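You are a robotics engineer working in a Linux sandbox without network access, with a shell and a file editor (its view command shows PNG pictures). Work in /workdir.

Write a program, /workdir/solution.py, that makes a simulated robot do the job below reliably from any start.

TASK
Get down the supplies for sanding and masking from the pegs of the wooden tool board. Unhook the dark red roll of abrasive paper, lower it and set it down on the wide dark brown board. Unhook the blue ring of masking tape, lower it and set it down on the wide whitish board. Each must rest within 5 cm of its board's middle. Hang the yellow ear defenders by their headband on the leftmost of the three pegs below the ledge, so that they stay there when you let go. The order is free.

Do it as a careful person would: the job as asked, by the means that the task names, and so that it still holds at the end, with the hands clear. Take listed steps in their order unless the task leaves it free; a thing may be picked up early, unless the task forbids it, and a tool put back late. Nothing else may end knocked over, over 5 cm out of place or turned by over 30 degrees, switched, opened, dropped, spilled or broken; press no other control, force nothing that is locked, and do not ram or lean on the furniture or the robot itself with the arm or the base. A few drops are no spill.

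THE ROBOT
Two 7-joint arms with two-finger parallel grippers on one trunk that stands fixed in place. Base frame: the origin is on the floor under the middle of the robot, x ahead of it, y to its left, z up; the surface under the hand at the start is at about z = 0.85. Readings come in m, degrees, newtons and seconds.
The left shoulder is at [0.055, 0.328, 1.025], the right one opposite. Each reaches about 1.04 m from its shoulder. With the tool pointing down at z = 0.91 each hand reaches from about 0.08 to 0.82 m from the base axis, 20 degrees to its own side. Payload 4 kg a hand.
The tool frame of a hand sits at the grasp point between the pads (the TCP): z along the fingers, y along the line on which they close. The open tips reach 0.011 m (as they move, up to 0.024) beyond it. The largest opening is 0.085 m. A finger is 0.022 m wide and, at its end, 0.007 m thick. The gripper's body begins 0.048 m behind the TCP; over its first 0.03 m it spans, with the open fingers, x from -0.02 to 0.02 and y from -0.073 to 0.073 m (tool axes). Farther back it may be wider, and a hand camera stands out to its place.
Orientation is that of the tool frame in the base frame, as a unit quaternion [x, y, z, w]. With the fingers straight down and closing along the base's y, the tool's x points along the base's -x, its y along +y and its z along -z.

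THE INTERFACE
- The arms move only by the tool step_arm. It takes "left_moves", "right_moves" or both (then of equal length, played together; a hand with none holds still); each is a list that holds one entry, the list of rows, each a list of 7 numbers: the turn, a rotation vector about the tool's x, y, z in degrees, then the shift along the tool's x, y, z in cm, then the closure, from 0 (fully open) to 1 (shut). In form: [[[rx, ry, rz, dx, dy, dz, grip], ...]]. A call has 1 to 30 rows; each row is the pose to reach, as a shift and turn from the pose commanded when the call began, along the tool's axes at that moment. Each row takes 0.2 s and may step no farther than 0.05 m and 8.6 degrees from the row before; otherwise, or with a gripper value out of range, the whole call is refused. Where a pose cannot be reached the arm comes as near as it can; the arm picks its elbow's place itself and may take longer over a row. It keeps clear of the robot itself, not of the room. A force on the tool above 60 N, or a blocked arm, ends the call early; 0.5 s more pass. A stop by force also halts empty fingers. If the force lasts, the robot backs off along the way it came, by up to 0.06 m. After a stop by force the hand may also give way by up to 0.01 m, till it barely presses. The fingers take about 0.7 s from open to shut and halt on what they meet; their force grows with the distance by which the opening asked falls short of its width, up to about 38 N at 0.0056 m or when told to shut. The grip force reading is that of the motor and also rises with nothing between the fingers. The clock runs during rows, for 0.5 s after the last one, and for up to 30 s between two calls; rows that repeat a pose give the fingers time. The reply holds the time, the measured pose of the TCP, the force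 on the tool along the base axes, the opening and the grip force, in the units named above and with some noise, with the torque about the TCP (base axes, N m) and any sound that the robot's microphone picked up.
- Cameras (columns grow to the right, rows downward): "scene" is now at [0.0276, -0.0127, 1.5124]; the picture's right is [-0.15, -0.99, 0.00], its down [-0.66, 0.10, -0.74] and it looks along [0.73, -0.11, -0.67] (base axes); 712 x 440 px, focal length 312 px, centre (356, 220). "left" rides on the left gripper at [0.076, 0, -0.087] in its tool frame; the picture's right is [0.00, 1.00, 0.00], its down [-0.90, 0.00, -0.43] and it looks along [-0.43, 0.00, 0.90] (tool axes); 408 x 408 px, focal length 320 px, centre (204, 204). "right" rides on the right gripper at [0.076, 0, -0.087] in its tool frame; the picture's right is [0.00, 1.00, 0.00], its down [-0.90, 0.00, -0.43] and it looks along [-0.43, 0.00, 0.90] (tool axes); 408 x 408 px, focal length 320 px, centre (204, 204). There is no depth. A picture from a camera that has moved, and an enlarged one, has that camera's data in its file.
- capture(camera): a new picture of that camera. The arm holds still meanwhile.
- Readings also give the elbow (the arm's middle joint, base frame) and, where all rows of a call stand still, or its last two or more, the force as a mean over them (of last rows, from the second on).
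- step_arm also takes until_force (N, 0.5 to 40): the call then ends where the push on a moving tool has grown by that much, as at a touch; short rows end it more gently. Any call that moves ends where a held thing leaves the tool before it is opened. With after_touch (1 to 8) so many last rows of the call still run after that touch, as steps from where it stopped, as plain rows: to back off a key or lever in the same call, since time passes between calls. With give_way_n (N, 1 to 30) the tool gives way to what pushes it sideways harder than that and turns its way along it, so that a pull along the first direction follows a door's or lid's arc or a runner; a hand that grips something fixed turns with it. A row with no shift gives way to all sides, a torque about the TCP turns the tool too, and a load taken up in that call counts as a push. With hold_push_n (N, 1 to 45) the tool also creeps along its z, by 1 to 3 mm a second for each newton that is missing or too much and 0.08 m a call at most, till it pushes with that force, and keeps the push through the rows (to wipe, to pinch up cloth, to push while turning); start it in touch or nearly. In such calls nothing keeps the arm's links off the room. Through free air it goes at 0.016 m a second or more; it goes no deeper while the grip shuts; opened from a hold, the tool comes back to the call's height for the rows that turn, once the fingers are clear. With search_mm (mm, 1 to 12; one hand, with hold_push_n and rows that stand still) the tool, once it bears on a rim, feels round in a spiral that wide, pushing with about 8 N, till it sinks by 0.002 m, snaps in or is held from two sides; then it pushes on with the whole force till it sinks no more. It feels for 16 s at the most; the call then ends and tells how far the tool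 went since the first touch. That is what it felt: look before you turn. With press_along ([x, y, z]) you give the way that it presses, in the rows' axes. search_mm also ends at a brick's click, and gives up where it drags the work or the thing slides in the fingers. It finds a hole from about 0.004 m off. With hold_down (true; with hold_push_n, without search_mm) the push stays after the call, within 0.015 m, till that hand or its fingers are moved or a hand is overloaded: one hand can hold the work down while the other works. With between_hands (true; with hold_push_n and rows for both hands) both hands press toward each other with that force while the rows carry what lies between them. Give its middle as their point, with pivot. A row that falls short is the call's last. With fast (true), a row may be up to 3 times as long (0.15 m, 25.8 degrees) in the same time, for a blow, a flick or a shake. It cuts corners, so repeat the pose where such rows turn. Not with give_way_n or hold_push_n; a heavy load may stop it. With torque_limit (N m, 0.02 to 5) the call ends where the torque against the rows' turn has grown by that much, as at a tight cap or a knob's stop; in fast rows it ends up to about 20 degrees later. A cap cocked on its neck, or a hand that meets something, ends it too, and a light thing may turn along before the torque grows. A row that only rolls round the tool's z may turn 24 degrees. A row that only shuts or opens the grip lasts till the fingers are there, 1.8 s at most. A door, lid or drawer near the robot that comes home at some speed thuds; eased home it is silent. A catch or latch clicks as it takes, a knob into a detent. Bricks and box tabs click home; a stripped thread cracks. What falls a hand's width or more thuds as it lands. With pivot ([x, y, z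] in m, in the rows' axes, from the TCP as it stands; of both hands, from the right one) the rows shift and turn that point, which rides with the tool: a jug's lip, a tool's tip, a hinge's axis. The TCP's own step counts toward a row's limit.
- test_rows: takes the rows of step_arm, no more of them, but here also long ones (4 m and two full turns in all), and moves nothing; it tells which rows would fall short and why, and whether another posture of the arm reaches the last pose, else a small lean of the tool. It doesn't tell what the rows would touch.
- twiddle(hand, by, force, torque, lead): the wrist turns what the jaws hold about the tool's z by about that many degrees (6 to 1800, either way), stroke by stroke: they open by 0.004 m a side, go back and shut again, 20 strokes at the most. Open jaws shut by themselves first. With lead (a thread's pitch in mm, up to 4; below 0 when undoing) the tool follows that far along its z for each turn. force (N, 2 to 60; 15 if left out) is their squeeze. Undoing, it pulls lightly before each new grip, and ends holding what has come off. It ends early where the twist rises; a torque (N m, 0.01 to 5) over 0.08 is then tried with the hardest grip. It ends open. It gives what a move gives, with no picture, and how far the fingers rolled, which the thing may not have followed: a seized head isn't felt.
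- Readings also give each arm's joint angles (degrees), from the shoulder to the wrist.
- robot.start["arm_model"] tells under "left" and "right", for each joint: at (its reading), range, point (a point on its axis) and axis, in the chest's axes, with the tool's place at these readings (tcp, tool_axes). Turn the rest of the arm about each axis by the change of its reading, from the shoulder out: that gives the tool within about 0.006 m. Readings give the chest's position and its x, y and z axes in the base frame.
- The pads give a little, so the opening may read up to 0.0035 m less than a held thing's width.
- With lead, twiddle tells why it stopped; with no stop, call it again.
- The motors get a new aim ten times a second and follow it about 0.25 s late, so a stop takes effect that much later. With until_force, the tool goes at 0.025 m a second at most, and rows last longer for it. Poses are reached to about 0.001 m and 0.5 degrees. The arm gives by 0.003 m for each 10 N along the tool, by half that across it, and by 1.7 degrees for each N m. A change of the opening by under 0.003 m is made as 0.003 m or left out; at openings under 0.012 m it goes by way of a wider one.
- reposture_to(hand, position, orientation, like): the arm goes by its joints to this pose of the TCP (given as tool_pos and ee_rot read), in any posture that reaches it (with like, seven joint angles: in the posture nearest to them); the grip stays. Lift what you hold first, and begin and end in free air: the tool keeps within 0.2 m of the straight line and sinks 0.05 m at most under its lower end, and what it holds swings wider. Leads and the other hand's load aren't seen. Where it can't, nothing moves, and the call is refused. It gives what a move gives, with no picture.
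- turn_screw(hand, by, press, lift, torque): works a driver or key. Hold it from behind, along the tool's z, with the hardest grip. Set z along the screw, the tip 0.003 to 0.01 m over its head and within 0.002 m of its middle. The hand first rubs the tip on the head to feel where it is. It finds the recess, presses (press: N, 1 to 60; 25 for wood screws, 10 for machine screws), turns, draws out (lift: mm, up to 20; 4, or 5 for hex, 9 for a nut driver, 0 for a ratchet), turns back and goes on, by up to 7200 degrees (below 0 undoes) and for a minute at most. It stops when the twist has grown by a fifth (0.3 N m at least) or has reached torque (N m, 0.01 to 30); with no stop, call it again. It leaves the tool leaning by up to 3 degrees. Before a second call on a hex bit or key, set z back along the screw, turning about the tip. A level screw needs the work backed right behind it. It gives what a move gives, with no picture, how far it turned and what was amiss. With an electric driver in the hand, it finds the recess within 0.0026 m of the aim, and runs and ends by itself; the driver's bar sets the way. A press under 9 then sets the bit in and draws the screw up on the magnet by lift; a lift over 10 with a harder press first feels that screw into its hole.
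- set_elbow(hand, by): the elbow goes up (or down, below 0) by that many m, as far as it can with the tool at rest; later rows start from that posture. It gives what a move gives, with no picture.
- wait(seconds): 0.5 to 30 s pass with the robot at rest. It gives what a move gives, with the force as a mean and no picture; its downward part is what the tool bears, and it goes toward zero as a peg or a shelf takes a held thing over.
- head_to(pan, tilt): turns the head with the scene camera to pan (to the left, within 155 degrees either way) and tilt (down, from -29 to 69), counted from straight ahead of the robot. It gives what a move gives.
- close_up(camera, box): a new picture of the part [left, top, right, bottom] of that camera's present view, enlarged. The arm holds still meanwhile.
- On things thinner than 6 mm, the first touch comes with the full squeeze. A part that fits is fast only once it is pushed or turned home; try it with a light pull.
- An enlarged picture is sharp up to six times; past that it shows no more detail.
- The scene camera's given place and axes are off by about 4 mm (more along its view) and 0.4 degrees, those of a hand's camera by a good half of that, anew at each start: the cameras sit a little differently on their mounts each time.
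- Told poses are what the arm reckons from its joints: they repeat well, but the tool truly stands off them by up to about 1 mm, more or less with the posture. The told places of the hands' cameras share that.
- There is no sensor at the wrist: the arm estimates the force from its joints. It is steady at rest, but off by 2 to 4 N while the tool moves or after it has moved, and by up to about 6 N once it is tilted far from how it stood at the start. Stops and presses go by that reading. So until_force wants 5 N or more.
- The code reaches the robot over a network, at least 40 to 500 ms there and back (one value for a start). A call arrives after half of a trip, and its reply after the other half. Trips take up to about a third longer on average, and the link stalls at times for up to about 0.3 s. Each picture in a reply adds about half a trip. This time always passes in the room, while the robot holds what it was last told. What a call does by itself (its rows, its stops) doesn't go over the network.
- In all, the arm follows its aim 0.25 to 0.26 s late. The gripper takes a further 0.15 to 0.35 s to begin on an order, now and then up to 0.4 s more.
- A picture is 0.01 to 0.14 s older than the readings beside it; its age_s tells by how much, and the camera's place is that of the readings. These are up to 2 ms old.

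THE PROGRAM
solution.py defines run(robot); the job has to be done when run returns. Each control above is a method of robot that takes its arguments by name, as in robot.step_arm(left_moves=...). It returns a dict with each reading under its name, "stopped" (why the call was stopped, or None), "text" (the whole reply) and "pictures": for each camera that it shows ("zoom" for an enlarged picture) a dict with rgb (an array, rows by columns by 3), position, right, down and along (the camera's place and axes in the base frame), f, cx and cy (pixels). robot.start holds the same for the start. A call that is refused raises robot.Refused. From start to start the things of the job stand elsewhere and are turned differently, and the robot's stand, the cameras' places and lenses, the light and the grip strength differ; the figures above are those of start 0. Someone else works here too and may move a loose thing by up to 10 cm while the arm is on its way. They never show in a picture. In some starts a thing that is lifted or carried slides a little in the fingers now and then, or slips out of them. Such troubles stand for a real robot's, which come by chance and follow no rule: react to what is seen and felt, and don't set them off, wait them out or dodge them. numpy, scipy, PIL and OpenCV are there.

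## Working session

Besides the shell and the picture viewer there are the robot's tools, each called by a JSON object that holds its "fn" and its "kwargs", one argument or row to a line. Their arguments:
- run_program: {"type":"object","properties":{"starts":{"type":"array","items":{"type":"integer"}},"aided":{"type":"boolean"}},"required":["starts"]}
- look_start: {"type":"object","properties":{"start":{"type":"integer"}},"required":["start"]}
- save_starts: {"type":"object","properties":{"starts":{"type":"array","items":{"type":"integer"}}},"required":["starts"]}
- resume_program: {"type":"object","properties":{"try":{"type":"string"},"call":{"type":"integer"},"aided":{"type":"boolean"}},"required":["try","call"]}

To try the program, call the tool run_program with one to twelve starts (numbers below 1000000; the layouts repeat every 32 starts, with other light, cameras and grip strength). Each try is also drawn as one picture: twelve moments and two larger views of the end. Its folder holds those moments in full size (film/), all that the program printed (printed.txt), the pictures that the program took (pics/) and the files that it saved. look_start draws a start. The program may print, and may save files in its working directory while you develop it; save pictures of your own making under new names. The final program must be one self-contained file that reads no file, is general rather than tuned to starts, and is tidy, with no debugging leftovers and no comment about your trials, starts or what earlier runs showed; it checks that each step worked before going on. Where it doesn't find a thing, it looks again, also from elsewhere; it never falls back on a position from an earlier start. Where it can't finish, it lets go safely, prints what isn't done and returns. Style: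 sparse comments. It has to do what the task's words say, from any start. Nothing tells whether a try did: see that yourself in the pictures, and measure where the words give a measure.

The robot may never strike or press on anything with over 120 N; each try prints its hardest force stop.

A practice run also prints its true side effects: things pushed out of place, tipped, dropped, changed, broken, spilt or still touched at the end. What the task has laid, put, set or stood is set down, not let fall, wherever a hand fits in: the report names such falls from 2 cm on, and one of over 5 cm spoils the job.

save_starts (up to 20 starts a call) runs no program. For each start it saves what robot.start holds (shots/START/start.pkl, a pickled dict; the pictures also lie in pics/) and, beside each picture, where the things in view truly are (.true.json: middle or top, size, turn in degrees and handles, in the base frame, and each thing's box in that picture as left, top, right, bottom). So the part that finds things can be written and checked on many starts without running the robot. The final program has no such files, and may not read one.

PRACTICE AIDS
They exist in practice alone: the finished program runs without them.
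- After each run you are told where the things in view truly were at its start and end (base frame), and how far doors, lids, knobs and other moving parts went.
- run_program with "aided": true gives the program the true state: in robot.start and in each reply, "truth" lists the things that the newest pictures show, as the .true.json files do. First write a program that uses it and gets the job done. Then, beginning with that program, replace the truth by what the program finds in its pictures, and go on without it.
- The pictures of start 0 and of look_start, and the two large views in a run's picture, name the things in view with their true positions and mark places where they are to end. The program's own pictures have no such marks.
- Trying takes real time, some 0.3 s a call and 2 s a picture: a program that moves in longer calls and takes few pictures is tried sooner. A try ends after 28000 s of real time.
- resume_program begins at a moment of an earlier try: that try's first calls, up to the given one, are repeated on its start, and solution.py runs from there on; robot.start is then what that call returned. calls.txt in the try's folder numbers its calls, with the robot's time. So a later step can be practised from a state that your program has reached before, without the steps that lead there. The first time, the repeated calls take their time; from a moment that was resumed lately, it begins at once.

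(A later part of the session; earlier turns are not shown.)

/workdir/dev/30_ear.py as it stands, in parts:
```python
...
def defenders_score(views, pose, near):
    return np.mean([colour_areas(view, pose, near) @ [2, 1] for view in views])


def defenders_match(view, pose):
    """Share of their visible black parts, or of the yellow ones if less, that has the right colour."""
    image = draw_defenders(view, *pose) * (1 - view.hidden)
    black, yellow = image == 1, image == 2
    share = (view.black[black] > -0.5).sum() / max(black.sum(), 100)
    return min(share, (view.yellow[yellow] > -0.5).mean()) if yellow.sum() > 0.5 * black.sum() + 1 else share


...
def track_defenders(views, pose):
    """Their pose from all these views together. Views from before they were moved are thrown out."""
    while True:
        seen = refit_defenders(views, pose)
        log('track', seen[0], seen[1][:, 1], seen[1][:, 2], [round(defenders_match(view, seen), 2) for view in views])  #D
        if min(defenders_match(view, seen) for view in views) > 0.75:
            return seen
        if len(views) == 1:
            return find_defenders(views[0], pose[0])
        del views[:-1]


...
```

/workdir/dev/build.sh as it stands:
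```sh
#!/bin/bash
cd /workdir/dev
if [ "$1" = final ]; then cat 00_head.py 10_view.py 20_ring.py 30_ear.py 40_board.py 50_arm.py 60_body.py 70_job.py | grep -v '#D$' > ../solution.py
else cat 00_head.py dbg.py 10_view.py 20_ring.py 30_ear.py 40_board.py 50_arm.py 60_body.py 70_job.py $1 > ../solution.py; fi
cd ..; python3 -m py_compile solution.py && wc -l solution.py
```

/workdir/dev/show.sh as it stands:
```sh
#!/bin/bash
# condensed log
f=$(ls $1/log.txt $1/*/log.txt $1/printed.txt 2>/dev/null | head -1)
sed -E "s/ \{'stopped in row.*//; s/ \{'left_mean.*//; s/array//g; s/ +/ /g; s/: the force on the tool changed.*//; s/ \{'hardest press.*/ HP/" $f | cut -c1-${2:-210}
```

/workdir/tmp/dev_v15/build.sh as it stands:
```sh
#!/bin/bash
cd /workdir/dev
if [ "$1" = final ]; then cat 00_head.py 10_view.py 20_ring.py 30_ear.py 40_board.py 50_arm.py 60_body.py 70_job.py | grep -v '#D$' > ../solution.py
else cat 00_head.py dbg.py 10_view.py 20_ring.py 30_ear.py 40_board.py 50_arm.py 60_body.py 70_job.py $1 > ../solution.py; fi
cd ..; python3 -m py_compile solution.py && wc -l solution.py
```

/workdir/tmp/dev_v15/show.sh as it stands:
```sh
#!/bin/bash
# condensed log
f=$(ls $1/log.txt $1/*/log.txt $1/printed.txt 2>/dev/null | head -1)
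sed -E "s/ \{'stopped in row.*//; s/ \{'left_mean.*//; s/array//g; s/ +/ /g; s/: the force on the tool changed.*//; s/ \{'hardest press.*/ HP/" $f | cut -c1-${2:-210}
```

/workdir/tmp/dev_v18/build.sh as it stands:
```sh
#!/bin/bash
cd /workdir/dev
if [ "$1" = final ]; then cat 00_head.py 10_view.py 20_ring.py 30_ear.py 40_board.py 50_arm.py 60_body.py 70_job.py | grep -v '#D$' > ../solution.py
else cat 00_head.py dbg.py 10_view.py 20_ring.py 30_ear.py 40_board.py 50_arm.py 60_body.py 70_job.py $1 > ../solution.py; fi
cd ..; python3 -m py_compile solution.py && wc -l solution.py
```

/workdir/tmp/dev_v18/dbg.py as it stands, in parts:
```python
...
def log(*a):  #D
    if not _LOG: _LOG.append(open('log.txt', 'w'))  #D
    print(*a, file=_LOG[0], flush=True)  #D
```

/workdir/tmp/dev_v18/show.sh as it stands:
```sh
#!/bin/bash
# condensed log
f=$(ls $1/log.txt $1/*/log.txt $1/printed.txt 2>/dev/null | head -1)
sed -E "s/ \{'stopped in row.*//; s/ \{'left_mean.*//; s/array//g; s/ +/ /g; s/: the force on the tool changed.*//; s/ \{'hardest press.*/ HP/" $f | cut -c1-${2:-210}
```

{"fn": "run_program", "kwargs": {
  "starts": [64,65,66,67,68,69,70,71,72,73,74,75]
}}

```text
start 64: the program ran to its end; ended at 241 s after 121 calls; force stops 0; side effects: none; picture: runs/021_start64/film.png
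truly, at the start (base frame, m): abrasive roll middle [0.92, -0.25, 1.207], turned -78.0 degrees; walnut board middle [0.491, -0.449, 0.861], turned 93.0 degrees; masking tape middle [0.922, 0.0, 1.194], turned -103.0 degrees; ash board middle [0.521, -0.177, 0.86], turned -86.0 degrees; ear defenders middle [0.316, 0.128, 0.891], turned -11.0 degrees; left peg top [0.96, 0.0, 1.229], turned -90.0 degrees; walnut offcut middle [0.33, 0.32, 0.862], turned -90.0 degrees; walnut block middle [0.43, 0.38, 0.867], turned -96.0 degrees; drill guard middle [0.602, 0.502, 1.189], turned to 0.0 degrees (shut 0.0, open 100.0); ash offcut middle [0.265, 0.29, 0.862], turned -60.0 degrees; drill chuck middle [0.65, 0.5, 1.192], turned to 0.0 degrees (shut 0.0, open 360.0); ash block middle [0.45, 0.52, 0.867], turned -82.0 degrees; left dowel middle [0.57, 0.2, 0.898], slid to 0.0 (shut 0.0, open 0.014); dowelled rail middle [0.57, 0.13, 0.87], turned -90.0 degrees; drill feed lever middle [0.674, 0.422, 1.376], turned to -0.0 degrees (shut 0.0, open 100.0); felt polishing block middle [0.7, -0.32, 0.871], turned -57.0 degrees
truly, at the end (base frame, m): abrasive roll middle [0.495, -0.448, 0.89], turned -97.0 degrees; walnut board middle [0.491, -0.449, 0.861], turned 93.0 degrees; masking tape middle [0.524, -0.177, 0.882], turned -78.0 degrees; ash board middle [0.521, -0.177, 0.86], turned -86.0 degrees; ear defenders middle [0.936, 0.002, 1.143], turned -93.0 degrees; left peg top [0.96, 0.0, 1.229], turned -90.0 degrees; drill guard middle [0.602, 0.502, 1.189], turned to 0.0 degrees (shut 0.0, open 100.0); walnut offcut middle [0.33, 0.32, 0.862], turned -90.0 degrees; ash offcut middle [0.265, 0.29, 0.862], turned -60.0 degrees; walnut block middle [0.43, 0.38, 0.867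], turned -96.0 degrees; ash block middle [0.45, 0.52, 0.867], turned -82.0 degrees; drill chuck middle [0.65, 0.5, 1.192], turned to 0.0 degrees (shut 0.0, open 360.0); drill feed lever middle [0.674, 0.422, 1.376], turned to -0.0 degrees (shut 0.0, open 100.0)
truly, parts that move: drill guard turns from 0 (shut) to 100 (open) degrees: 0 at the start, 0 to 0 on the way, 0 at the end; drill chuck turns from 0 (shut) to 360 (open) degrees: 0 at the start, 0 to 0 on the way, 0 at the end; left dowel slides from 0 (shut) to 14 (open) mm: 0 at the start, 0 to 0 on the way, 0 at the end; drill feed lever turns from 0 (shut) to 100 (open) degrees: -0 at the start, -0 to -0 on the way, -0 at the end; middle bench drawer slides from 0 (shut) to 360 (open) mm: 0 at the start, 0 to 0 on the way, 0 at the end; left bench drawer slides from 0 (shut) to 360 (open) mm: 0 at the start, 0 to 0 on the way, 0 at the end
ear defenders onto the leftmost peg: it is no longer where it was
All done.

start 65: the program ran to its end; ended at 215 s after 98 calls; force stops 0; side effects: none; picture: runs/021_start65/film.png
truly, at the start (base frame, m): abrasive roll middle [0.92, -0.05, 1.207], turned -78.0 degrees; walnut board middle [0.409, -0.167, 0.861], turned -48.0 degrees; masking tape middle [0.922, 0.2, 1.194], turned -103.0 degrees; ash board middle [0.404, 0.073, 0.86], turned -173.0 degrees; ear defenders middle [0.322, 0.284, 0.891], turned 148.0 degrees; left peg top [0.96, 0.2, 1.229], turned -90.0 degrees; left dowel middle [0.57, 0.4, 0.898], slid to 0.0 (shut 0.0, open 0.014); right dowel middle [0.57, 0.26, 0.898], slid to 0.0 (shut 0.0, open 0.014); dowelled rail middle [0.57, 0.33, 0.87], turned -90.0 degrees; ash offcut middle [0.265, 0.49, 0.862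], turned -60.0 degrees; walnut offcut middle [0.33, 0.52, 0.862], turned -90.0 degrees; oak rail middle [0.52, -0.5, 0.865], turned -97.0 degrees; walnut block middle [0.43, 0.58, 0.867], turned -96.0 degrees; glue brush middle [0.62, -0.48, 0.857], turned -90.0 degrees; wooden mallet middle [0.7, 0.31, 0.88], turned -87.0 degrees; glue pot middle [0.7, -0.44, 0.873], turned -90.0 degrees
truly, at the end (base frame, m): abrasive roll middle [0.412, -0.167, 0.89], turned -59.0 degrees; walnut board middle [0.409, -0.167, 0.861], turned -48.0 degrees; masking tape middle [0.408, 0.072, 0.882], turned -166.0 degrees; ash board middle [0.404, 0.073, 0.86], turned -173.0 degrees; ear defenders middle [0.931, 0.202, 1.144], turned -91.0 degrees; left peg top [0.96, 0.2, 1.229], turned -90.0 degrees; ash offcut middle [0.265, 0.49, 0.862], turned -60.0 degrees; walnut offcut middle [0.33, 0.52, 0.862], turned -90.0 degrees; walnut block middle [0.43, 0.58, 0.867], turned -96.0 degrees; oak rail middle [0.52, -0.5, 0.865], turned -97.0 degrees; drill guard middle [0.602, 0.702, 1.189], turned to 0.0 degrees (shut 0.0, open 100.0); drill stop button middle [0.584, 0.684, 1.325], slid to -0.0 (shut 0.0, open 0.004); drill start button middle [0.584, 0.716, 1.325], slid to -0.0 (shut 0.0, open 0.004); dowelled rail middle [0.57, 0.33, 0.87], turned -90.0 degrees
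truly, parts that move: left dowel slides from 0 (shut) to 14 (open) mm: 0 at the start, 0 to 0 on the way, 0 at the end; right dowel slides from 0 (shut) to 14 (open) mm: 0 at the start, 0 to 0 on the way, 0 at the end; drill guard turns from 0 (shut) to 100 (open) degrees: 0 at the start, 0 to 0 on the way, 0 at the end; drill stop button slides from 0 (shut) to 4 (open) mm: -0 at the start, -0 to -0 on the way, -0 at the end; drill start button slides from 0 (shut) to 4 (open) mm: -0 at the start, -0 to -0 on the way, -0 at the end; middle bench drawer slides from 0 (shut) to 360 (open) mm: 0 at the start, 0 to 0 on the way, 0 at the end; left bench drawer slides from 0 (shut) to 360 (open) mm: 0 at the start, 0 to 0 on the way, 0 at the end; drill feed lever turns from 0 (shut) to 100 (open) degrees: -0 at the start, -0 to -0 on the way, -0 at the end
All done.

start 66: the program ran to its end; ended at 205 s after 100 calls; force stops 0; side effects: none; picture: runs/021_start66/film.png
truly, at the start (base frame, m): abrasive roll middle [0.92, 0.05, 1.207], turned -78.0 degrees; walnut board middle [0.391, -0.124, 0.861], turned 35.0 degrees; masking tape middle [0.922, 0.3, 1.194], turned -103.0 degrees; ash board middle [0.55, 0.13, 0.86], turned -96.0 degrees; ear defenders middle [0.324, 0.146, 0.891], turned 158.0 degrees; left peg top [0.96, 0.3, 1.229], turned -90.0 degrees; right dowel middle [0.57, 0.36, 0.898], slid to 0.0 (shut 0.0, open 0.014); oak rail middle [0.52, -0.4, 0.865], turned -97.0 degrees; dowelled rail middle [0.57, 0.43, 0.87], turned -90.0 degrees; left dowel middle [0.57, 0.5, 0.898], slid to 0.0 (shut 0.0, open 0.014); glue brush middle [0.62, -0.38, 0.857], turned -90.0 degrees; ash offcut middle [0.265, 0.59, 0.862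], turned -60.0 degrees; walnut offcut middle [0.33, 0.62, 0.862], turned -90.0 degrees; wood shaving middle [0.49, -0.6, 0.852], turned -128.0 degrees; wooden mallet middle [0.7, 0.41, 0.88], turned -87.0 degrees; glue pot middle [0.7, -0.34, 0.873], turned -90.0 degrees
truly, at the end (base frame, m): abrasive roll middle [0.393, -0.128, 0.89], turned -156.0 degrees; walnut board middle [0.391, -0.124, 0.861], turned 35.0 degrees; masking tape middle [0.552, 0.13, 0.882], turned -89.0 degrees; ash board middle [0.55, 0.13, 0.86], turned -96.0 degrees; ear defenders middle [0.936, 0.302, 1.143], turned -89.0 degrees; left peg top [0.96, 0.3, 1.229], turned -90.0 degrees; ash offcut middle [0.265, 0.59, 0.862], turned -60.0 degrees; walnut offcut middle [0.33, 0.62, 0.862], turned -90.0 degrees; oak rail middle [0.52, -0.4, 0.865], turned -97.0 degrees; left dowel middle [0.57, 0.5, 0.898], slid to 0.0 (shut 0.0, open 0.014); right dowel middle [0.57, 0.36, 0.898], slid to 0.0 (shut 0.0, open 0.014); walnut block middle [0.43, 0.68, 0.867], turned -96.0 degrees; dowelled rail middle [0.57, 0.43, 0.87], turned -90.0 degrees
truly, parts that move: right dowel slides from 0 (shut) to 14 (open) mm: 0 at the start, 0 to 0 on the way, 0 at the end; left dowel slides from 0 (shut) to 14 (open) mm: 0 at the start, 0 to 0 on the way, 0 at the end; middle bench drawer slides from 0 (shut) to 360 (open) mm: 0 at the start, 0 to 0 on the way, 0 at the end
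All done.

start 67: the program ran to its end; ended at 207 s after 101 calls; force stops 0; side effects: none; picture: runs/021_start67/film.png
truly, at the start (base frame, m): abrasive roll middle [0.92, -0.25, 1.207], turned -78.0 degrees; walnut board middle [0.394, -0.369, 0.861], turned 3.0 degrees; masking tape middle [0.922, 0.0, 1.194], turned -103.0 degrees; ash board middle [0.384, -0.16, 0.86], turned 16.0 degrees; ear defenders middle [0.384, 0.121, 0.891], turned -169.0 degrees; left peg top [0.96, 0.0, 1.229], turned -90.0 degrees; walnut offcut middle [0.33, 0.32, 0.862], turned -90.0 degrees; walnut block middle [0.43, 0.38, 0.867], turned -96.0 degrees; drill guard middle [0.602, 0.502, 1.189], turned to 0.0 degrees (shut 0.0, open 100.0); ash offcut middle [0.265, 0.29, 0.862], turned -60.0 degrees; ash block middle [0.45, 0.52, 0.867], turned -82.0 degrees; left dowel middle [0.57, 0.2, 0.898], slid to 0.0 (shut 0.0, open 0.014); dowelled rail middle [0.57, 0.13, 0.87], turned -90.0 degrees; right dowel middle [0.57, 0.06, 0.898], slid to 0.0 (shut 0.0, open 0.014); felt polishing block middle [0.7, -0.32, 0.871], turned -57.0 degrees; middle bench drawer middle [0.429, -0.375, 0.695], slid to 0.0 (shut 0.0, open 0.36)
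truly, at the end (base frame, m): abrasive roll middle [0.397, -0.369, 0.89], turned 169.0 degrees; walnut board middle [0.394, -0.369, 0.861], turned 3.0 degrees; masking tape middle [0.392, -0.165, 0.882], turned -159.0 degrees; ash board middle [0.384, -0.16, 0.86], turned 16.0 degrees; ear defenders middle [0.94, 0.0, 1.143], turned -84.0 degrees; left peg top [0.96, 0.0, 1.229], turned -90.0 degrees; drill guard middle [0.602, 0.502, 1.189], turned to 0.0 degrees (shut 0.0, open 100.0); walnut offcut middle [0.33, 0.32, 0.862], turned -90.0 degrees; ash offcut middle [0.265, 0.29, 0.862], turned -60.0 degrees; walnut block middle [0.43, 0.38, 0.867], turned -96.0 degrees; ash block middle [0.45, 0.52, 0.867], turned -82.0 degrees
truly, parts that move: drill guard turns from 0 (shut) to 100 (open) degrees: 0 at the start, 0 to 0 on the way, 0 at the end; left dowel slides from 0 (shut) to 14 (open) mm: 0 at the start, 0 to 0 on the way, 0 at the end; right dowel slides from 0 (shut) to 14 (open) mm: 0 at the start, 0 to 0 on the way, 0 at the end; middle bench drawer slides from 0 (shut) to 360 (open) mm: 0 at the start, 0 to 0 on the way, 0 at the end
All done.

start 68: the program ran to its end; ended at 203 s after 100 calls; force stops 0; side effects: none; picture: runs/021_start68/film.png
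truly, at the start (base frame, m): abrasive roll middle [0.92, -0.35, 1.207], turned -78.0 degrees; walnut board middle [0.458, -0.545, 0.861], turned -166.0 degrees; masking tape middle [0.922, -0.1, 1.194], turned -103.0 degrees; ash board middle [0.55, -0.27, 0.86], turned -96.0 degrees; ear defenders middle [0.325, -0.124, 0.891], turned 124.0 degrees; left peg top [0.96, -0.1, 1.229], turned -90.0 degrees; walnut block middle [0.43, 0.28, 0.867], turned -96.0 degrees; ash block middle [0.45, 0.42, 0.867], turned -82.0 degrees; walnut offcut middle [0.33, 0.22, 0.862], turned -90.0 degrees; ash offcut middle [0.265, 0.19, 0.862], turned -60.0 degrees; left dowel middle [0.57, 0.1, 0.898], slid to 0.0 (shut 0.0, open 0.014); sanding block middle [0.68, -0.25, 0.865], turned -73.0 degrees; felt polishing block middle [0.7, -0.42, 0.871], turned -57.0 degrees; dowelled rail middle [0.57, 0.03, 0.87], turned -90.0 degrees
truly, at the end (base frame, m): abrasive roll middle [0.459, -0.547, 0.89], turned -175.0 degrees; walnut board middle [0.458, -0.545, 0.861], turned -166.0 degrees; masking tape middle [0.55, -0.272, 0.882], turned -92.0 degrees; ash board middle [0.55, -0.27, 0.86], turned -96.0 degrees; ear defenders middle [0.936, -0.1, 1.144], turned -85.0 degrees; left peg top [0.96, -0.1, 1.229], turned -90.0 degrees; ash block middle [0.45, 0.42, 0.867], turned -82.0 degrees; walnut block middle [0.43, 0.28, 0.867], turned -96.0 degrees; walnut offcut middle [0.33, 0.22, 0.862], turned -90.0 degrees; ash offcut middle [0.265, 0.19, 0.862], turned -60.0 degrees
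truly, parts that move: left dowel slides from 0 (shut) to 14 (open) mm: 0 at the start, 0 to 0 on the way, 0 at the end; middle bench drawer slides from 0 (shut) to 360 (open) mm: 0 at the start, 0 to 0 on the way, 0 at the end; left bench drawer slides from 0 (shut) to 360 (open) mm: 0 at the start, 0 to 0 on the way, 0 at the end; right dowel slides from 0 (shut) to 14 (open) mm: 0 at the start, 0 to 0 on the way, 0 at the end
All done.

start 69: the program ran to its end; ended at 228 s after 117 calls; force stops 0; side effects: none; picture: runs/021_start69/film.png
truly, at the start (base frame, m): abrasive roll middle [0.92, -0.35, 1.207], turned -78.0 degrees; walnut board middle [0.502, -0.569, 0.861], turned 8.0 degrees; masking tape middle [0.922, -0.1, 1.194], turned -103.0 degrees; ash board middle [0.55, -0.27, 0.86], turned -96.0 degrees; ear defenders middle [0.324, -0.156, 0.891], turned -30.0 degrees; left peg top [0.96, -0.1, 1.229], turned -90.0 degrees; drill guard middle [0.602, 0.402, 1.189], turned to 0.0 degrees (shut 0.0, open 100.0); walnut block middle [0.43, 0.28, 0.867], turned -96.0 degrees; ash block middle [0.45, 0.42, 0.867], turned -82.0 degrees; walnut offcut middle [0.33, 0.22, 0.862], turned -90.0 degrees; ash offcut middle [0.265, 0.19, 0.862], turned -60.0 degrees; left dowel middle [0.57, 0.1, 0.898], slid to 0.0 (shut 0.0, open 0.014); sanding block middle [0.68, -0.25, 0.865], turned -73.0 degrees; felt polishing block middle [0.7, -0.42, 0.871], turned -57.0 degrees; dowelled rail middle [0.57, 0.03, 0.87], turned -90.0 degrees
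truly, at the end (base frame, m): abrasive roll middle [0.502, -0.571, 0.89], turned 178.0 degrees; walnut board middle [0.502, -0.569, 0.861], turned 8.0 degrees; masking tape middle [0.552, -0.269, 0.882], turned -91.0 degrees; ash board middle [0.55, -0.27, 0.86], turned -96.0 degrees; ear defenders middle [0.945, -0.101, 1.143], turned -81.0 degrees; left peg top [0.96, -0.1, 1.229], turned -90.0 degrees; drill guard middle [0.602, 0.402, 1.189], turned to 0.0 degrees (shut 0.0, open 100.0); ash block middle [0.45, 0.42, 0.867], turned -82.0 degrees; walnut block middle [0.43, 0.28, 0.867], turned -96.0 degrees; walnut offcut middle [0.33, 0.22, 0.862], turned -90.0 degrees; ash offcut middle [0.265, 0.19, 0.862], turned -60.0 degrees
truly, parts that move: drill guard turns from 0 (shut) to 100 (open) degrees: 0 at the start, 0 to 0 on the way, 0 at the end; left dowel slides from 0 (shut) to 14 (open) mm: 0 at the start, 0 to 0 on the way, 0 at the end; middle bench drawer slides from 0 (shut) to 360 (open) mm: 0 at the start, 0 to 0 on the way, 0 at the end; left bench drawer slides from 0 (shut) to 360 (open) mm: 0 at the start, 0 to 0 on the way, 0 at the end
ear defenders onto the leftmost peg: it is out of reach
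All done.

start 70: the program ran to its end; ended at 234 s after 103 calls; force stops 0; side effects: none; picture: runs/021_start70/film.png
truly, at the start (base frame, m): abrasive roll middle [0.92, -0.25, 1.207], turned -78.0 degrees; walnut board middle [0.483, -0.413, 0.861], turned -13.0 degrees; masking tape middle [0.922, 0.0, 1.194], turned -103.0 degrees; ash board middle [0.55, -0.17, 0.86], turned -96.0 degrees; ear defenders middle [0.35, -0.239, 0.891], turned 91.0 degrees; left peg top [0.96, 0.0, 1.229], turned -90.0 degrees; walnut offcut middle [0.33, 0.32, 0.862], turned -90.0 degrees; walnut block middle [0.43, 0.38, 0.867], turned -96.0 degrees; ash offcut middle [0.265, 0.29, 0.862], turned -60.0 degrees; ash block middle [0.45, 0.52, 0.867], turned -82.0 degrees; left dowel middle [0.57, 0.2, 0.898], slid to 0.0 (shut 0.0, open 0.014); dowelled rail middle [0.57, 0.13, 0.87], turned -90.0 degrees; right dowel middle [0.57, 0.06, 0.898], slid to 0.0 (shut 0.0, open 0.014); felt polishing block middle [0.7, -0.32, 0.871], turned -57.0 degrees; middle bench drawer middle [0.429, -0.375, 0.695], slid to 0.0 (shut 0.0, open 0.36); sanding block middle [0.68, -0.15, 0.865], turned -73.0 degrees
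truly, at the end (base frame, m): abrasive roll middle [0.486, -0.412, 0.89], turned -29.0 degrees; walnut board middle [0.483, -0.413, 0.861], turned -13.0 degrees; masking tape middle [0.552, -0.166, 0.882], turned -85.0 degrees; ash board middle [0.55, -0.17, 0.86], turned -96.0 degrees; ear defenders middle [0.934, 0.001, 1.144], turned -97.0 degrees; left peg top [0.96, 0.0, 1.229], turned -90.0 degrees; walnut offcut middle [0.33, 0.32, 0.862], turned -90.0 degrees; walnut block middle [0.43, 0.38, 0.867], turned -96.0 degrees; ash block middle [0.45, 0.52, 0.867], turned -82.0 degrees
truly, parts that move: left dowel slides from 0 (shut) to 14 (open) mm: 0 at the start, 0 to 0 on the way, 0 at the end; right dowel slides from 0 (shut) to 14 (open) mm: 0 at the start, 0 to 0 on the way, 0 at the end; middle bench drawer slides from 0 (shut) to 360 (open) mm: 0 at the start, 0 to 0 on the way, 0 at the end
All done.

start 71: the program ran to its end; ended at 196 s after 101 calls; force stops 0; side effects: none; picture: runs/021_start71/film.png
truly, at the start (base frame, m): abrasive roll middle [0.92, -0.15, 1.207], turned -78.0 degrees; walnut board middle [0.425, -0.356, 0.861], turned 147.0 degrees; masking tape middle [0.922, 0.1, 1.194], turned -103.0 degrees; ash board middle [0.55, -0.07, 0.86], turned -96.0 degrees; ear defenders middle [0.336, 0.089, 0.891], turned -136.0 degrees; left peg top [0.96, 0.1, 1.229], turned -90.0 degrees; walnut offcut middle [0.33, 0.42, 0.862], turned -90.0 degrees; ash offcut middle [0.265, 0.39, 0.862], turned -60.0 degrees; walnut block middle [0.43, 0.48, 0.867], turned -96.0 degrees; left dowel middle [0.57, 0.3, 0.898], slid to 0.0 (shut 0.0, open 0.014); dowelled rail middle [0.57, 0.23, 0.87], turned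 -90.0 degrees; ash block middle [0.45, 0.62, 0.867], turned -82.0 degrees; oak rail middle [0.52, -0.6, 0.865], turned -97.0 degrees; drill feed lever middle [0.674, 0.522, 1.376], turned to -0.0 degrees (shut 0.0, open 100.0); felt polishing block middle [0.7, -0.22, 0.871], turned -57.0 degrees; oil dish middle [0.72, -0.37, 0.873], turned -90.0 degrees
truly, at the end (base frame, m): abrasive roll middle [0.425, -0.355, 0.89], turned -42.0 degrees; walnut board middle [0.425, -0.356, 0.861], turned 147.0 degrees; masking tape middle [0.549, -0.069, 0.882], turned -89.0 degrees; ash board middle [0.55, -0.07, 0.86], turned -96.0 degrees; ear defenders middle [0.935, 0.1, 1.144], turned -88.0 degrees; left peg top [0.96, 0.1, 1.229], turned -90.0 degrees; ash offcut middle [0.265, 0.39, 0.862], turned -60.0 degrees; walnut offcut middle [0.33, 0.42, 0.862], turned -90.0 degrees; walnut block middle [0.43, 0.48, 0.867], turned -96.0 degrees; drill guard middle [0.602, 0.602, 1.189], turned to 0.0 degrees (shut 0.0, open 100.0); ash block middle [0.45, 0.62, 0.867], turned -82.0 degrees; drill chuck middle [0.65, 0.6, 1.192], turned to 0.0 degrees (shut 0.0, open 360.0); oak rail middle [0.52, -0.6, 0.865], turned -97.0 degrees; left dowel middle [0.57, 0.3, 0.898], slid to 0.0 (shut 0.0, open 0.014)
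truly, parts that move: left dowel slides from 0 (shut) to 14 (open) mm: 0 at the start, 0 to 0 on the way, 0 at the end; drill feed lever turns from 0 (shut) to 100 (open) degrees: -0 at the start, -0 to -0 on the way, -0 at the end; middle bench drawer slides from 0 (shut) to 360 (open) mm: 0 at the start, 0 to 0 on the way, 0 at the end; drill guard turns from 0 (shut) to 100 (open) degrees: 0 at the start, 0 to 0 on the way, 0 at the end; drill chuck turns from 0 (shut) to 360 (open) degrees: 0 at the start, 0 to 0 on the way, 0 at the end; left bench drawer slides from 0 (shut) to 360 (open) mm: 0 at the start, 0 to 0 on the way, 0 at the end; right dowel slides from 0 (shut) to 14 (open) mm: 0 at the start, 0 to 0 on the way, 0 at the end
All done.

start 72: the program ran to its end; ended at 211 s after 100 calls; force stops 0; side effects: none; picture: runs/021_start72/film.png
truly, at the start (base frame, m): abrasive roll middle [0.92, -0.25, 1.207], turned -78.0 degrees; walnut board middle [0.461, -0.42, 0.861], turned 8.0 degrees; masking tape middle [0.922, 0.0, 1.194], turned -103.0 degrees; ash board middle [0.55, -0.17, 0.86], turned -96.0 degrees; ear defenders middle [0.403, 0.115, 0.891], turned -122.0 degrees; left peg top [0.96, 0.0, 1.229], turned -90.0 degrees; walnut offcut middle [0.33, 0.32, 0.862], turned -90.0 degrees; walnut block middle [0.43, 0.38, 0.867], turned -96.0 degrees; ash offcut middle [0.265, 0.29, 0.862], turned -60.0 degrees; ash block middle [0.45, 0.52, 0.867], turned -82.0 degrees; left dowel middle [0.57, 0.2, 0.898], slid to 0.0 (shut 0.0, open 0.014); dowelled rail middle [0.57, 0.13, 0.87], turned -90.0 degrees; right dowel middle [0.57, 0.06, 0.898], slid to 0.0 (shut 0.0, open 0.014); felt polishing block middle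 [0.7, -0.32, 0.871], turned -57.0 degrees; middle bench drawer middle [0.429, -0.375, 0.695], slid to 0.0 (shut 0.0, open 0.36); sanding block middle [0.68, -0.15, 0.865], turned -73.0 degrees
truly, at the end (base frame, m): abrasive roll middle [0.464, -0.418, 0.89], turned 178.0 degrees; walnut board middle [0.461, -0.42, 0.861], turned 8.0 degrees; masking tape middle [0.547, -0.174, 0.882], turned -93.0 degrees; ash board middle [0.55, -0.17, 0.86], turned -96.0 degrees; ear defenders middle [0.932, -0.002, 1.145], turned -86.0 degrees; left peg top [0.96, 0.0, 1.229], turned -90.0 degrees; walnut offcut middle [0.33, 0.32, 0.862], turned -90.0 degrees; ash offcut middle [0.265, 0.29, 0.862], turned -60.0 degrees; walnut block middle [0.43, 0.38, 0.867], turned -96.0 degrees; ash block middle [0.45, 0.52, 0.867], turned -82.0 degrees
truly, parts that move: left dowel slides from 0 (shut) to 14 (open) mm: 0 at the start, 0 to 0 on the way, 0 at the end; right dowel slides from 0 (shut) to 14 (open) mm: 0 at the start, 0 to 0 on the way, 0 at the end; middle bench drawer slides from 0 (shut) to 360 (open) mm: 0 at the start, 0 to 0 on the way, 0 at the end; left bench drawer slides from 0 (shut) to 360 (open) mm: 0 at the start, 0 to 0 on the way, 0 at the end
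All done.

start 73: the program ran to its end; ended at 203 s after 99 calls; force stops 0; side effects: none; picture: runs/021_start73/film.png
truly, at the start (base frame, m): abrasive roll middle [0.92, 0.0, 1.207], turned -78.0 degrees; walnut board middle [0.459, -0.192, 0.861], turned 77.0 degrees; masking tape middle [0.922, 0.25, 1.194], turned -103.0 degrees; ash board middle [0.507, 0.106, 0.86], turned -80.0 degrees; ear defenders middle [0.307, 0.265, 0.891], turned -19.0 degrees; left peg top [0.96, 0.25, 1.229], turned -90.0 degrees; right dowel middle [0.57, 0.31, 0.898], slid to 0.0 (shut 0.0, open 0.014); oak rail middle [0.52, -0.45, 0.865], turned -97.0 degrees; left dowel middle [0.57, 0.45, 0.898], slid to 0.0 (shut 0.0, open 0.014); dowelled rail middle [0.57, 0.38, 0.87], turned -90.0 degrees; ash offcut middle [0.265, 0.54, 0.862], turned -60.0 degrees; walnut offcut middle [0.33, 0.57, 0.862], turned -90.0 degrees; glue brush middle [0.62, -0.43, 0.857], turned -90.0 degrees; walnut block middle [0.43, 0.63, 0.867], turned -96.0 degrees; wooden mallet middle [0.7, 0.36, 0.88], turned -87.0 degrees; glue pot middle [0.7, -0.39, 0.873], turned -90.0 degrees
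truly, at the end (base frame, m): abrasive roll middle [0.458, -0.191, 0.89], turned -112.0 degrees; walnut board middle [0.459, -0.192, 0.861], turned 77.0 degrees; masking tape middle [0.507, 0.103, 0.882], turned -76.0 degrees; ash board middle [0.507, 0.106, 0.86], turned -80.0 degrees; ear defenders middle [0.935, 0.25, 1.143], turned -87.0 degrees; left peg top [0.96, 0.25, 1.229], turned -90.0 degrees; ash offcut middle [0.265, 0.54, 0.862], turned -60.0 degrees; walnut offcut middle [0.33, 0.57, 0.862], turned -90.0 degrees; walnut block middle [0.43, 0.63, 0.867], turned -96.0 degrees; oak rail middle [0.52, -0.45, 0.865], turned -97.0 degrees; left dowel middle [0.57, 0.45, 0.898], slid to 0.0 (shut 0.0, open 0.014); right dowel middle [0.57, 0.31, 0.898], slid to 0.0 (shut 0.0, open 0.014); dowelled rail middle [0.57, 0.38, 0.87], turned -90.0 degrees
truly, parts that move: right dowel slides from 0 (shut) to 14 (open) mm: 0 at the start, 0 to 0 on the way, 0 at the end; left dowel slides from 0 (shut) to 14 (open) mm: 0 at the start, 0 to 0 on the way, 0 at the end; left bench drawer slides from 0 (shut) to 360 (open) mm: 0 at the start, 0 to 0 on the way, 0 at the end; drill feed lever turns from 0 (shut) to 100 (open) degrees: -0 at the start, -0 to -0 on the way, -0 at the end
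All done.

start 74: the program ran to its end; ended at 208 s after 101 calls; force stops 0; side effects: none; picture: runs/021_start74/film.png
truly, at the start (base frame, m): abrasive roll middle [0.97, -0.1, 1.207], turned -78.0 degrees; walnut board middle [0.478, -0.264, 0.861], turned -178.0 degrees; masking tape middle [0.972, 0.15, 1.194], turned -103.0 degrees; ash board middle [0.598, -0.035, 0.86], turned 88.0 degrees; ear defenders middle [0.373, 0.115, 0.891], turned 104.0 degrees; left peg top [1.01, 0.15, 1.229], turned -90.0 degrees; ash offcut middle [0.315, 0.44, 0.862], turned -60.0 degrees; walnut offcut middle [0.38, 0.47, 0.862], turned -90.0 degrees; left dowel middle [0.62, 0.35, 0.898], slid to 0.0 (shut 0.0, open 0.014); walnut block middle [0.48, 0.53, 0.867], turned -96.0 degrees; right dowel middle [0.62, 0.21, 0.898], slid to 0.0 (shut 0.0, open 0.014); dowelled rail middle [0.62, 0.28, 0.87], turned -90.0 degrees; oak rail middle [0.57, -0.55, 0.865], turned -97.0 degrees; ash block middle [0.5, 0.67, 0.867], turned -82.0 degrees; left bench drawer middle [0.479, 0.365, 0.695], slid to 0.0 (shut 0.0, open 0.36); glue brush middle [0.67, -0.53, 0.857], turned -90.0 degrees
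truly, at the end (base frame, m): abrasive roll middle [0.48, -0.26, 0.89], turned -8.0 degrees; walnut board middle [0.478, -0.264, 0.861], turned -178.0 degrees; masking tape middle [0.599, -0.033, 0.882], turned -78.0 degrees; ash board middle [0.598, -0.035, 0.86], turned 89.0 degrees; ear defenders middle [0.981, 0.151, 1.144], turned -94.0 degrees; left peg top [1.01, 0.15, 1.229], turned -90.0 degrees; ash offcut middle [0.315, 0.44, 0.862], turned -60.0 degrees; walnut offcut middle [0.38, 0.47, 0.862], turned -90.0 degrees; walnut block middle [0.48, 0.53, 0.867], turned -96.0 degrees; drill guard middle [0.652, 0.652, 1.189], turned to 0.0 degrees (shut 0.0, open 100.0); oak rail middle [0.57, -0.55, 0.865], turned -97.0 degrees; ash block middle [0.5, 0.67, 0.867], turned -82.0 degrees
truly, parts that move: left dowel slides from 0 (shut) to 14 (open) mm: 0 at the start, 0 to 0 on the way, 0 at the end; right dowel slides from 0 (shut) to 14 (open) mm: 0 at the start, 0 to 0 on the way, 0 at the end; left bench drawer slides from 0 (shut) to 360 (open) mm: 0 at the start, 0 to 0 on the way, 0 at the end; drill guard turns from 0 (shut) to 100 (open) degrees: 0 at the start, 0 to 0 on the way, 0 at the end; drill chuck turns from 0 (shut) to 360 (open) degrees: 0 at the start, 0 to 0 on the way, 0 at the end; drill quill slides from 0 (shut) to 60 (open) mm: -0 at the start, -0 to -0 on the way, -0 at the end; drill feed lever turns from 0 (shut) to 100 (open) degrees: -0 at the start, -0 to -0 on the way, -0 at the end; middle bench drawer slides from 0 (shut) to 360 (open) mm: 0 at the start, 0 to 0 on the way, 0 at the end
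All done.

start 75: the program ran to its end; ended at 192 s after 99 calls; force stops 0; side effects: none; picture: runs/021_start75/film.png
truly, at the start (base frame, m): abrasive roll middle [0.92, -0.05, 1.207], turned -78.0 degrees; walnut board middle [0.369, -0.182, 0.861], turned -82.0 degrees; masking tape middle [0.922, 0.2, 1.194], turned -103.0 degrees; ash board middle [0.55, 0.03, 0.86], turned -96.0 degrees; ear defenders middle [0.336, 0.067, 0.891], turned 102.0 degrees; left peg top [0.96, 0.2, 1.229], turned -90.0 degrees; left dowel middle [0.57, 0.4, 0.898], slid to 0.0 (shut 0.0, open 0.014); right dowel middle [0.57, 0.26, 0.898], slid to 0.0 (shut 0.0, open 0.014); dowelled rail middle [0.57, 0.33, 0.87], turned -90.0 degrees; ash offcut middle [0.265, 0.49, 0.862], turned -60.0 degrees; walnut offcut middle [0.33, 0.52, 0.862], turned -90.0 degrees; oak rail middle [0.52, -0.5, 0.865], turned -97.0 degrees; walnut block middle [0.43, 0.58, 0.867], turned -96.0 degrees; glue brush middle [0.62, -0.48, 0.857], turned -90.0 degrees; wooden mallet middle [0.7, 0.31, 0.88], turned -87.0 degrees; glue pot middle [0.7, -0.44, 0.873], turned -90.0 degrees
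truly, at the end (base frame, m): abrasive roll middle [0.371, -0.177, 0.89], turned -92.0 degrees; walnut board middle [0.369, -0.182, 0.861], turned -82.0 degrees; masking tape middle [0.551, 0.029, 0.882], turned -85.0 degrees; ash board middle [0.55, 0.03, 0.86], turned -96.0 degrees; ear defenders middle [0.937, 0.201, 1.144], turned -97.0 degrees; left peg top [0.96, 0.2, 1.229], turned -90.0 degrees; ash offcut middle [0.265, 0.49, 0.862], turned -60.0 degrees; walnut offcut middle [0.33, 0.52, 0.862], turned -90.0 degrees; walnut block middle [0.43, 0.58, 0.867], turned -96.0 degrees; oak rail middle [0.52, -0.5, 0.865], turned -97.0 degrees; drill guard middle [0.602, 0.702, 1.189], turned to 0.0 degrees (shut 0.0, open 100.0); drill stop button middle [0.584, 0.684, 1.325], slid to -0.0 (shut 0.0, open 0.004); dowelled rail middle [0.57, 0.33, 0.87], turned -90.0 degrees
truly, parts that move: left dowel slides from 0 (shut) to 14 (open) mm: 0 at the start, 0 to 0 on the way, 0 at the end; right dowel slides from 0 (shut) to 14 (open) mm: 0 at the start, 0 to 0 on the way, 0 at the end; drill guard turns from 0 (shut) to 100 (open) degrees: 0 at the start, 0 to 0 on the way, 0 at the end; drill stop button slides from 0 (shut) to 4 (open) mm: -0 at the start, -0 to -0 on the way, -0 at the end; middle bench drawer slides from 0 (shut) to 360 (open) mm: 0 at the start, 0 to 0 on the way, 0 at the end; left bench drawer slides from 0 (shut) to 360 (open) mm: 0 at the start, 0 to 0 on the way, 0 at the end
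All done.
```

```bash
cd /workdir; for s in 69 64; do dev/show.sh runs/021_start$s 170 | grep -v -E "^(sweep)" | grep -B9 -A7 TROUBLE; echo; done; cat > dev/stats.sh <<'E'
#!/bin/bash
# margins in a batch
for r in runs/$1_start*; do f=$r/log.txt
echo $(basename $r) B: $(grep '^board' $f | sed -E 's/^[^(]*\(([0-9.-]+),.*/\1/' | cut -c1-4) R: $(grep '^follow' $f | sed -E 's/.*\] ([0-9.]+) from.*/\1/' | sort -n | head -1) T: $(grep '^tip' $f | sed -E 's/.*\] ([0-9.]+) was.*/\1/' | cut -c1-4) H: $(grep '^held' $f | awk '{print $NF}' | sort -n | head -1) P: $(grep '^on_peg' $f | sed -E 's/on_peg \[ *([-0-9.]+) .*\] ([0-9.]+) .*/\1:\2/')
done
E
chmod +x dev/stats.sh; dev/stats.sh 021
```

```text
refit 1 [113.8 113.7 113.8] [0.94, 0.94, 0.94] [([ 0.3359, -0.1233, 0.876 ]), ([ 0.3361, -0.1221, 0.877 ]), ([ 0.3361, -0.1222, 0.8769])]
track [ 0.3359 -0.1233 0.876 ] [ 0.4954 0.8493 -0.1822] [0.0918 0.1574 0.9833] [0.94]
grip right 0.03 0.0296 0.1 [0.6, 0.8, 0.5] None
play right 4 [ 0.3932 -0.0914 0.9617] at [ 0.3924 -0.0919 0.9624] F [-0.4, 1.9, -1.2] w 0.0296 t 142.3 
refit 2 [19.2 19.4 19.3] [0.17, 0.18, 0.18] [([ 0.3358, -0.1233, 0.876 ]), ([ 0.3361, -0.123 , 0.877 ]), ([ 0.3364, -0.1228, 0.8773])]
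track [ 0.3358 -0.1233 0.876 ] [ 0.4931 0.8507 -0.1822] [0.0914 0.1577 0.9833] [0.94, 0.17]
refit 1 [ 0. 17.7 0. ] [0.0, 0.86, 0.0] [([ 0.2278, -0.436 , 0.876 ]), ([ 0.3512, -0.175 , 0.9085]), ([ 0.2354, -0.4137, 0.8844])]
track [ 0.3512 -0.175 0.9085] [ 0.4032 0.1038 -0.9092] [0.7478 0.5354 0.3927] [0.86]
play right 4 [ 0.3996 -0.0804 1.0305] at [ 0.3999 -0.0791 1.0305] F [-1.6, 1.4, -1.3] w 0.0296 t 144.8 
TROUBLE at t 144.8 ear defenders onto the leftmost peg it is out of reach
grip right 0.085 0.0852 0.0 [-2.0, 1.5, -1.2] None
go right [ 0.27 -0.4455 1.18 ] q [-11. -10. 13. 91. 2. 99. 25.] got [-11. -10. 14. 91. 3. 99. 25.] t 152.3 None
refit 1 [161. 161. 155.9] [0.88, 0.88, 0.87] [([ 0.3512, -0.197 , 0.876 ]), ([ 0.3512, -0.197 , 0.876 ]), ([ 0.3447, -0.1936, 0.887 ])]
defenders [ 0.3512 -0.197 0.876 ] [ 0.4384 0.8801 -0.1822] [0.0812 0.1631 0.9833] 0.88 [48.5378 63.9492] 161.02475247361312
plan 1.44 right [ 0.9112 0.3876 -0.1396] [-0.0812 -0.1631 -0.9833]
grip right 0.085 0.0852 0.0 [-0.1, 1.3, -0.6] None
go right [ 0.8052 -0.1529 1.206 ] q [ 22. 31. -0. 95. -35. -41. 28.] got [ 22. 30. 1. 95. -35. -41. 28.] t 162.7 None

track [0.3245 0.1632 0.876 ] [ 0.1982 0.9631 -0.1822] [0.0367 0.1785 0.9833] [0.91]
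grip left 0.03 0.0296 0.0 [0.9, -0.9, 0.1] None
play left 4 [0.3031 0.2251 0.9617] at [0.3033 0.2257 0.9616] F [-0.2, 0.7, 0.5] w 0.0296 t 148.3 
refit 2 [17.7 18.8 19.1] [0.21, 0.21, 0.21] [([0.3243, 0.1626, 0.876 ]), ([0.3243, 0.1633, 0.8775]), ([0.3245, 0.1629, 0.8783])]
track [0.3245 0.1629 0.8783] [ 0.1969 0.9548 -0.2226] [0.0738 0.212 0.9745] [0.91, 0.21]
refit 1 [ 6.5 12.9 8.2] [0.83, 0.74, 0.83] [([0.2451, 0.0264, 0.876 ]), ([0.29 , 0.1437, 0.9081]), ([0.2504, 0.05 , 0.891 ])]
track [0.29 0.1437 0.9081] [ 0.0278 0.9517 -0.3057] [0.1973 0.2946 0.935 ] [0.74]
refit 1 [26.7 27.2 26.2] [0.89, 0.85, 0.83] [([ 0.2718, -0.0429, 0.876 ]), ([ 0.2743, -0.04 , 0.8791]), ([ 0.28 , -0.0241, 0.8949])]
defenders [ 0.2718 -0.0429 0.876 ] [-0.071 -0.9807 -0.1822] [-0.0132 -0.1818 0.9833] 0.89 [ 7.1555 12.4356] 26.746553273151342
TROUBLE at t 148.3 ear defenders onto the leftmost peg it is no longer where it was
play left 5 [0.3046 0.2327 1.001 ] at [0.3048 0.2329 1.0009] F [-0.1, 0.1, 0.6] w 0.0296 t 151.7 
play left 2 [0.3048 0.2329 1.0193] at [0.3049 0.233 1.0194] F [-0.7, -0.8, 2.0] w 0.0296 t 152.7 
grip left 0.085 0.0852 0.1 [-0.6, -0.8, 2.0] None
go left [0.27 0.4452 1.18 ] q [-11. -10. 13. 91. 2. 99. 25.] got [-10. -11. 14. 91. 2. 99. 25.] t 160.7 None
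refit 1 [165.7 165.7 165.5] [0.86, 0.86, 0.86] [([0.2903, 0.1196, 0.876 ]), ([0.2903, 0.1196, 0.876 ]), ([0.2893, 0.12 , 0.8783])]
defenders [0.2903 0.1196 0.876 ] [ 0.197 0.9633 -0.1822] [0.0365 0.1785 0.9833] 0.86 [51.3949 62.9527] 165.742402266713
plan 3.93 left [ 0.4788 -0.8667 0.1396] [-0.0365 -0.1785 -0.9833]

021_start64 B: 1.40 1.05 0.70 1.22 1.77 0.92 0.65 1.33 1.10 1.34 R: 0.89 T: 0.21 0.21 H: 0.99 P: 0.0029:0.96 -0.0028:0.98
021_start65 B: 1.67 0.93 0.73 1.16 1.72 0.87 0.81 1.43 1.09 1.29 R: 0.88 T: 0.20 H: 0.99 P: -0.0032:0.96 -0.0043:0.98
021_start66 B: 1.75 1.04 0.77 1.28 1.78 1.04 0.82 1.43 1.26 1.42 R: 0.84 T: 0.18 H: 0.96 P: 0.0015:0.96 0.0007:0.96
021_start67 B: 1.44 1.03 0.58 1.19 1.80 1.06 0.87 1.44 1.14 1.30 R: 0.88 T: 0.20 H: 0.98 P: 0.0035:0.96 -0.0009:0.98
021_start68 B: 1.75 0.88 0.74 1.13 1.75 1.08 0.83 1.39 1.19 1.30 R: 0.89 T: 0.21 H: 0.99 P: 0.0019:0.97 0.0034:0.97
021_start69 B: 1.75 0.91 0.73 1.16 1.76 1.07 0.84 1.38 1.21 1.27 R: 0.89 T: 0.18 0.19 H: 0.93 P: 0.0037:0.97 0.003:0.96
021_start70 B: 1.43 0.87 0.73 1.21 1.74 0.92 0.81 1.35 1.17 1.22 R: 0.89 T: 0.21 H: 0.99 P: 0.0057:0.95 0.0062:0.98
021_start71 B: 1.45 0.91 0.58 1.29 1.75 1.05 0.81 1.39 1.08 1.27 R: 0.87 T: 0.22 H: 0.98 P: -0.:0.97 -0.0007:0.96
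021_start72 B: 1.38 0.85 0.58 1.17 1.75 1.05 0.86 1.42 1.07 1.26 R: 0.89 T: 0.20 H: 0.99 P: 0.0007:0.97 0.0001:0.97
021_start73 B: 1.55 0.86 0.70 1.23 1.71 1.01 0.79 1.33 1.20 1.39 R: 0.88 T: 0.17 H: 0.99 P: -0.0012:0.97 0.0048:0.95
021_start74 B: 1.66 0.92 0.58 1.30 1.77 1.00 0.85 1.43 1.18 1.28 R: 0.87 T: 0.21 H: 0.96 P: 0.:0.96 -0.0013:0.93
021_start75 B: 1.44 1.05 0.80 1.34 1.75 0.85 0.67 1.29 1.16 1.39 R: 0.88 T: 0.17 H: 0.99 P: 0.0069:0.96 -0.0007:0.98
```

```bash
cd /workdir; grep -h '^refit [2-4]' runs/02[01]*/log.txt runs/01[678]*/log.txt | sed -E 's/^refit ([0-9]) \[ *([-0-9.]+) +([-0-9.]+) +([-0-9.]+) *\] \[([0-9.]+), ([0-9.]+).*/\1 \3 \6/' | awk '$3>0.75{print $2, $1, $3}' | sort -n | head -8; python3 - <<'E'
p='/workdir/dev/30_ear.py'; s=open(p).read()
a="        if min(defenders_match(view, seen) for view in views) > 0.75:\n"
assert a in s
s=s.replace(a,"        if min(defenders_match(view, seen) for view in views) > 0.75 and defenders_score(views, seen, seen[0]) > 30:\n")
open(p,'w').write(s)
E
dev/build.sh
```

```text
57. 3 0.86
59.5 3 0.76
62.2 3 0.87
63.4 3 0.85
63.8 3 0.81
64.7 3 0.82
65.4 3 0.84
66.3 3 0.88
1413 solution.py
```

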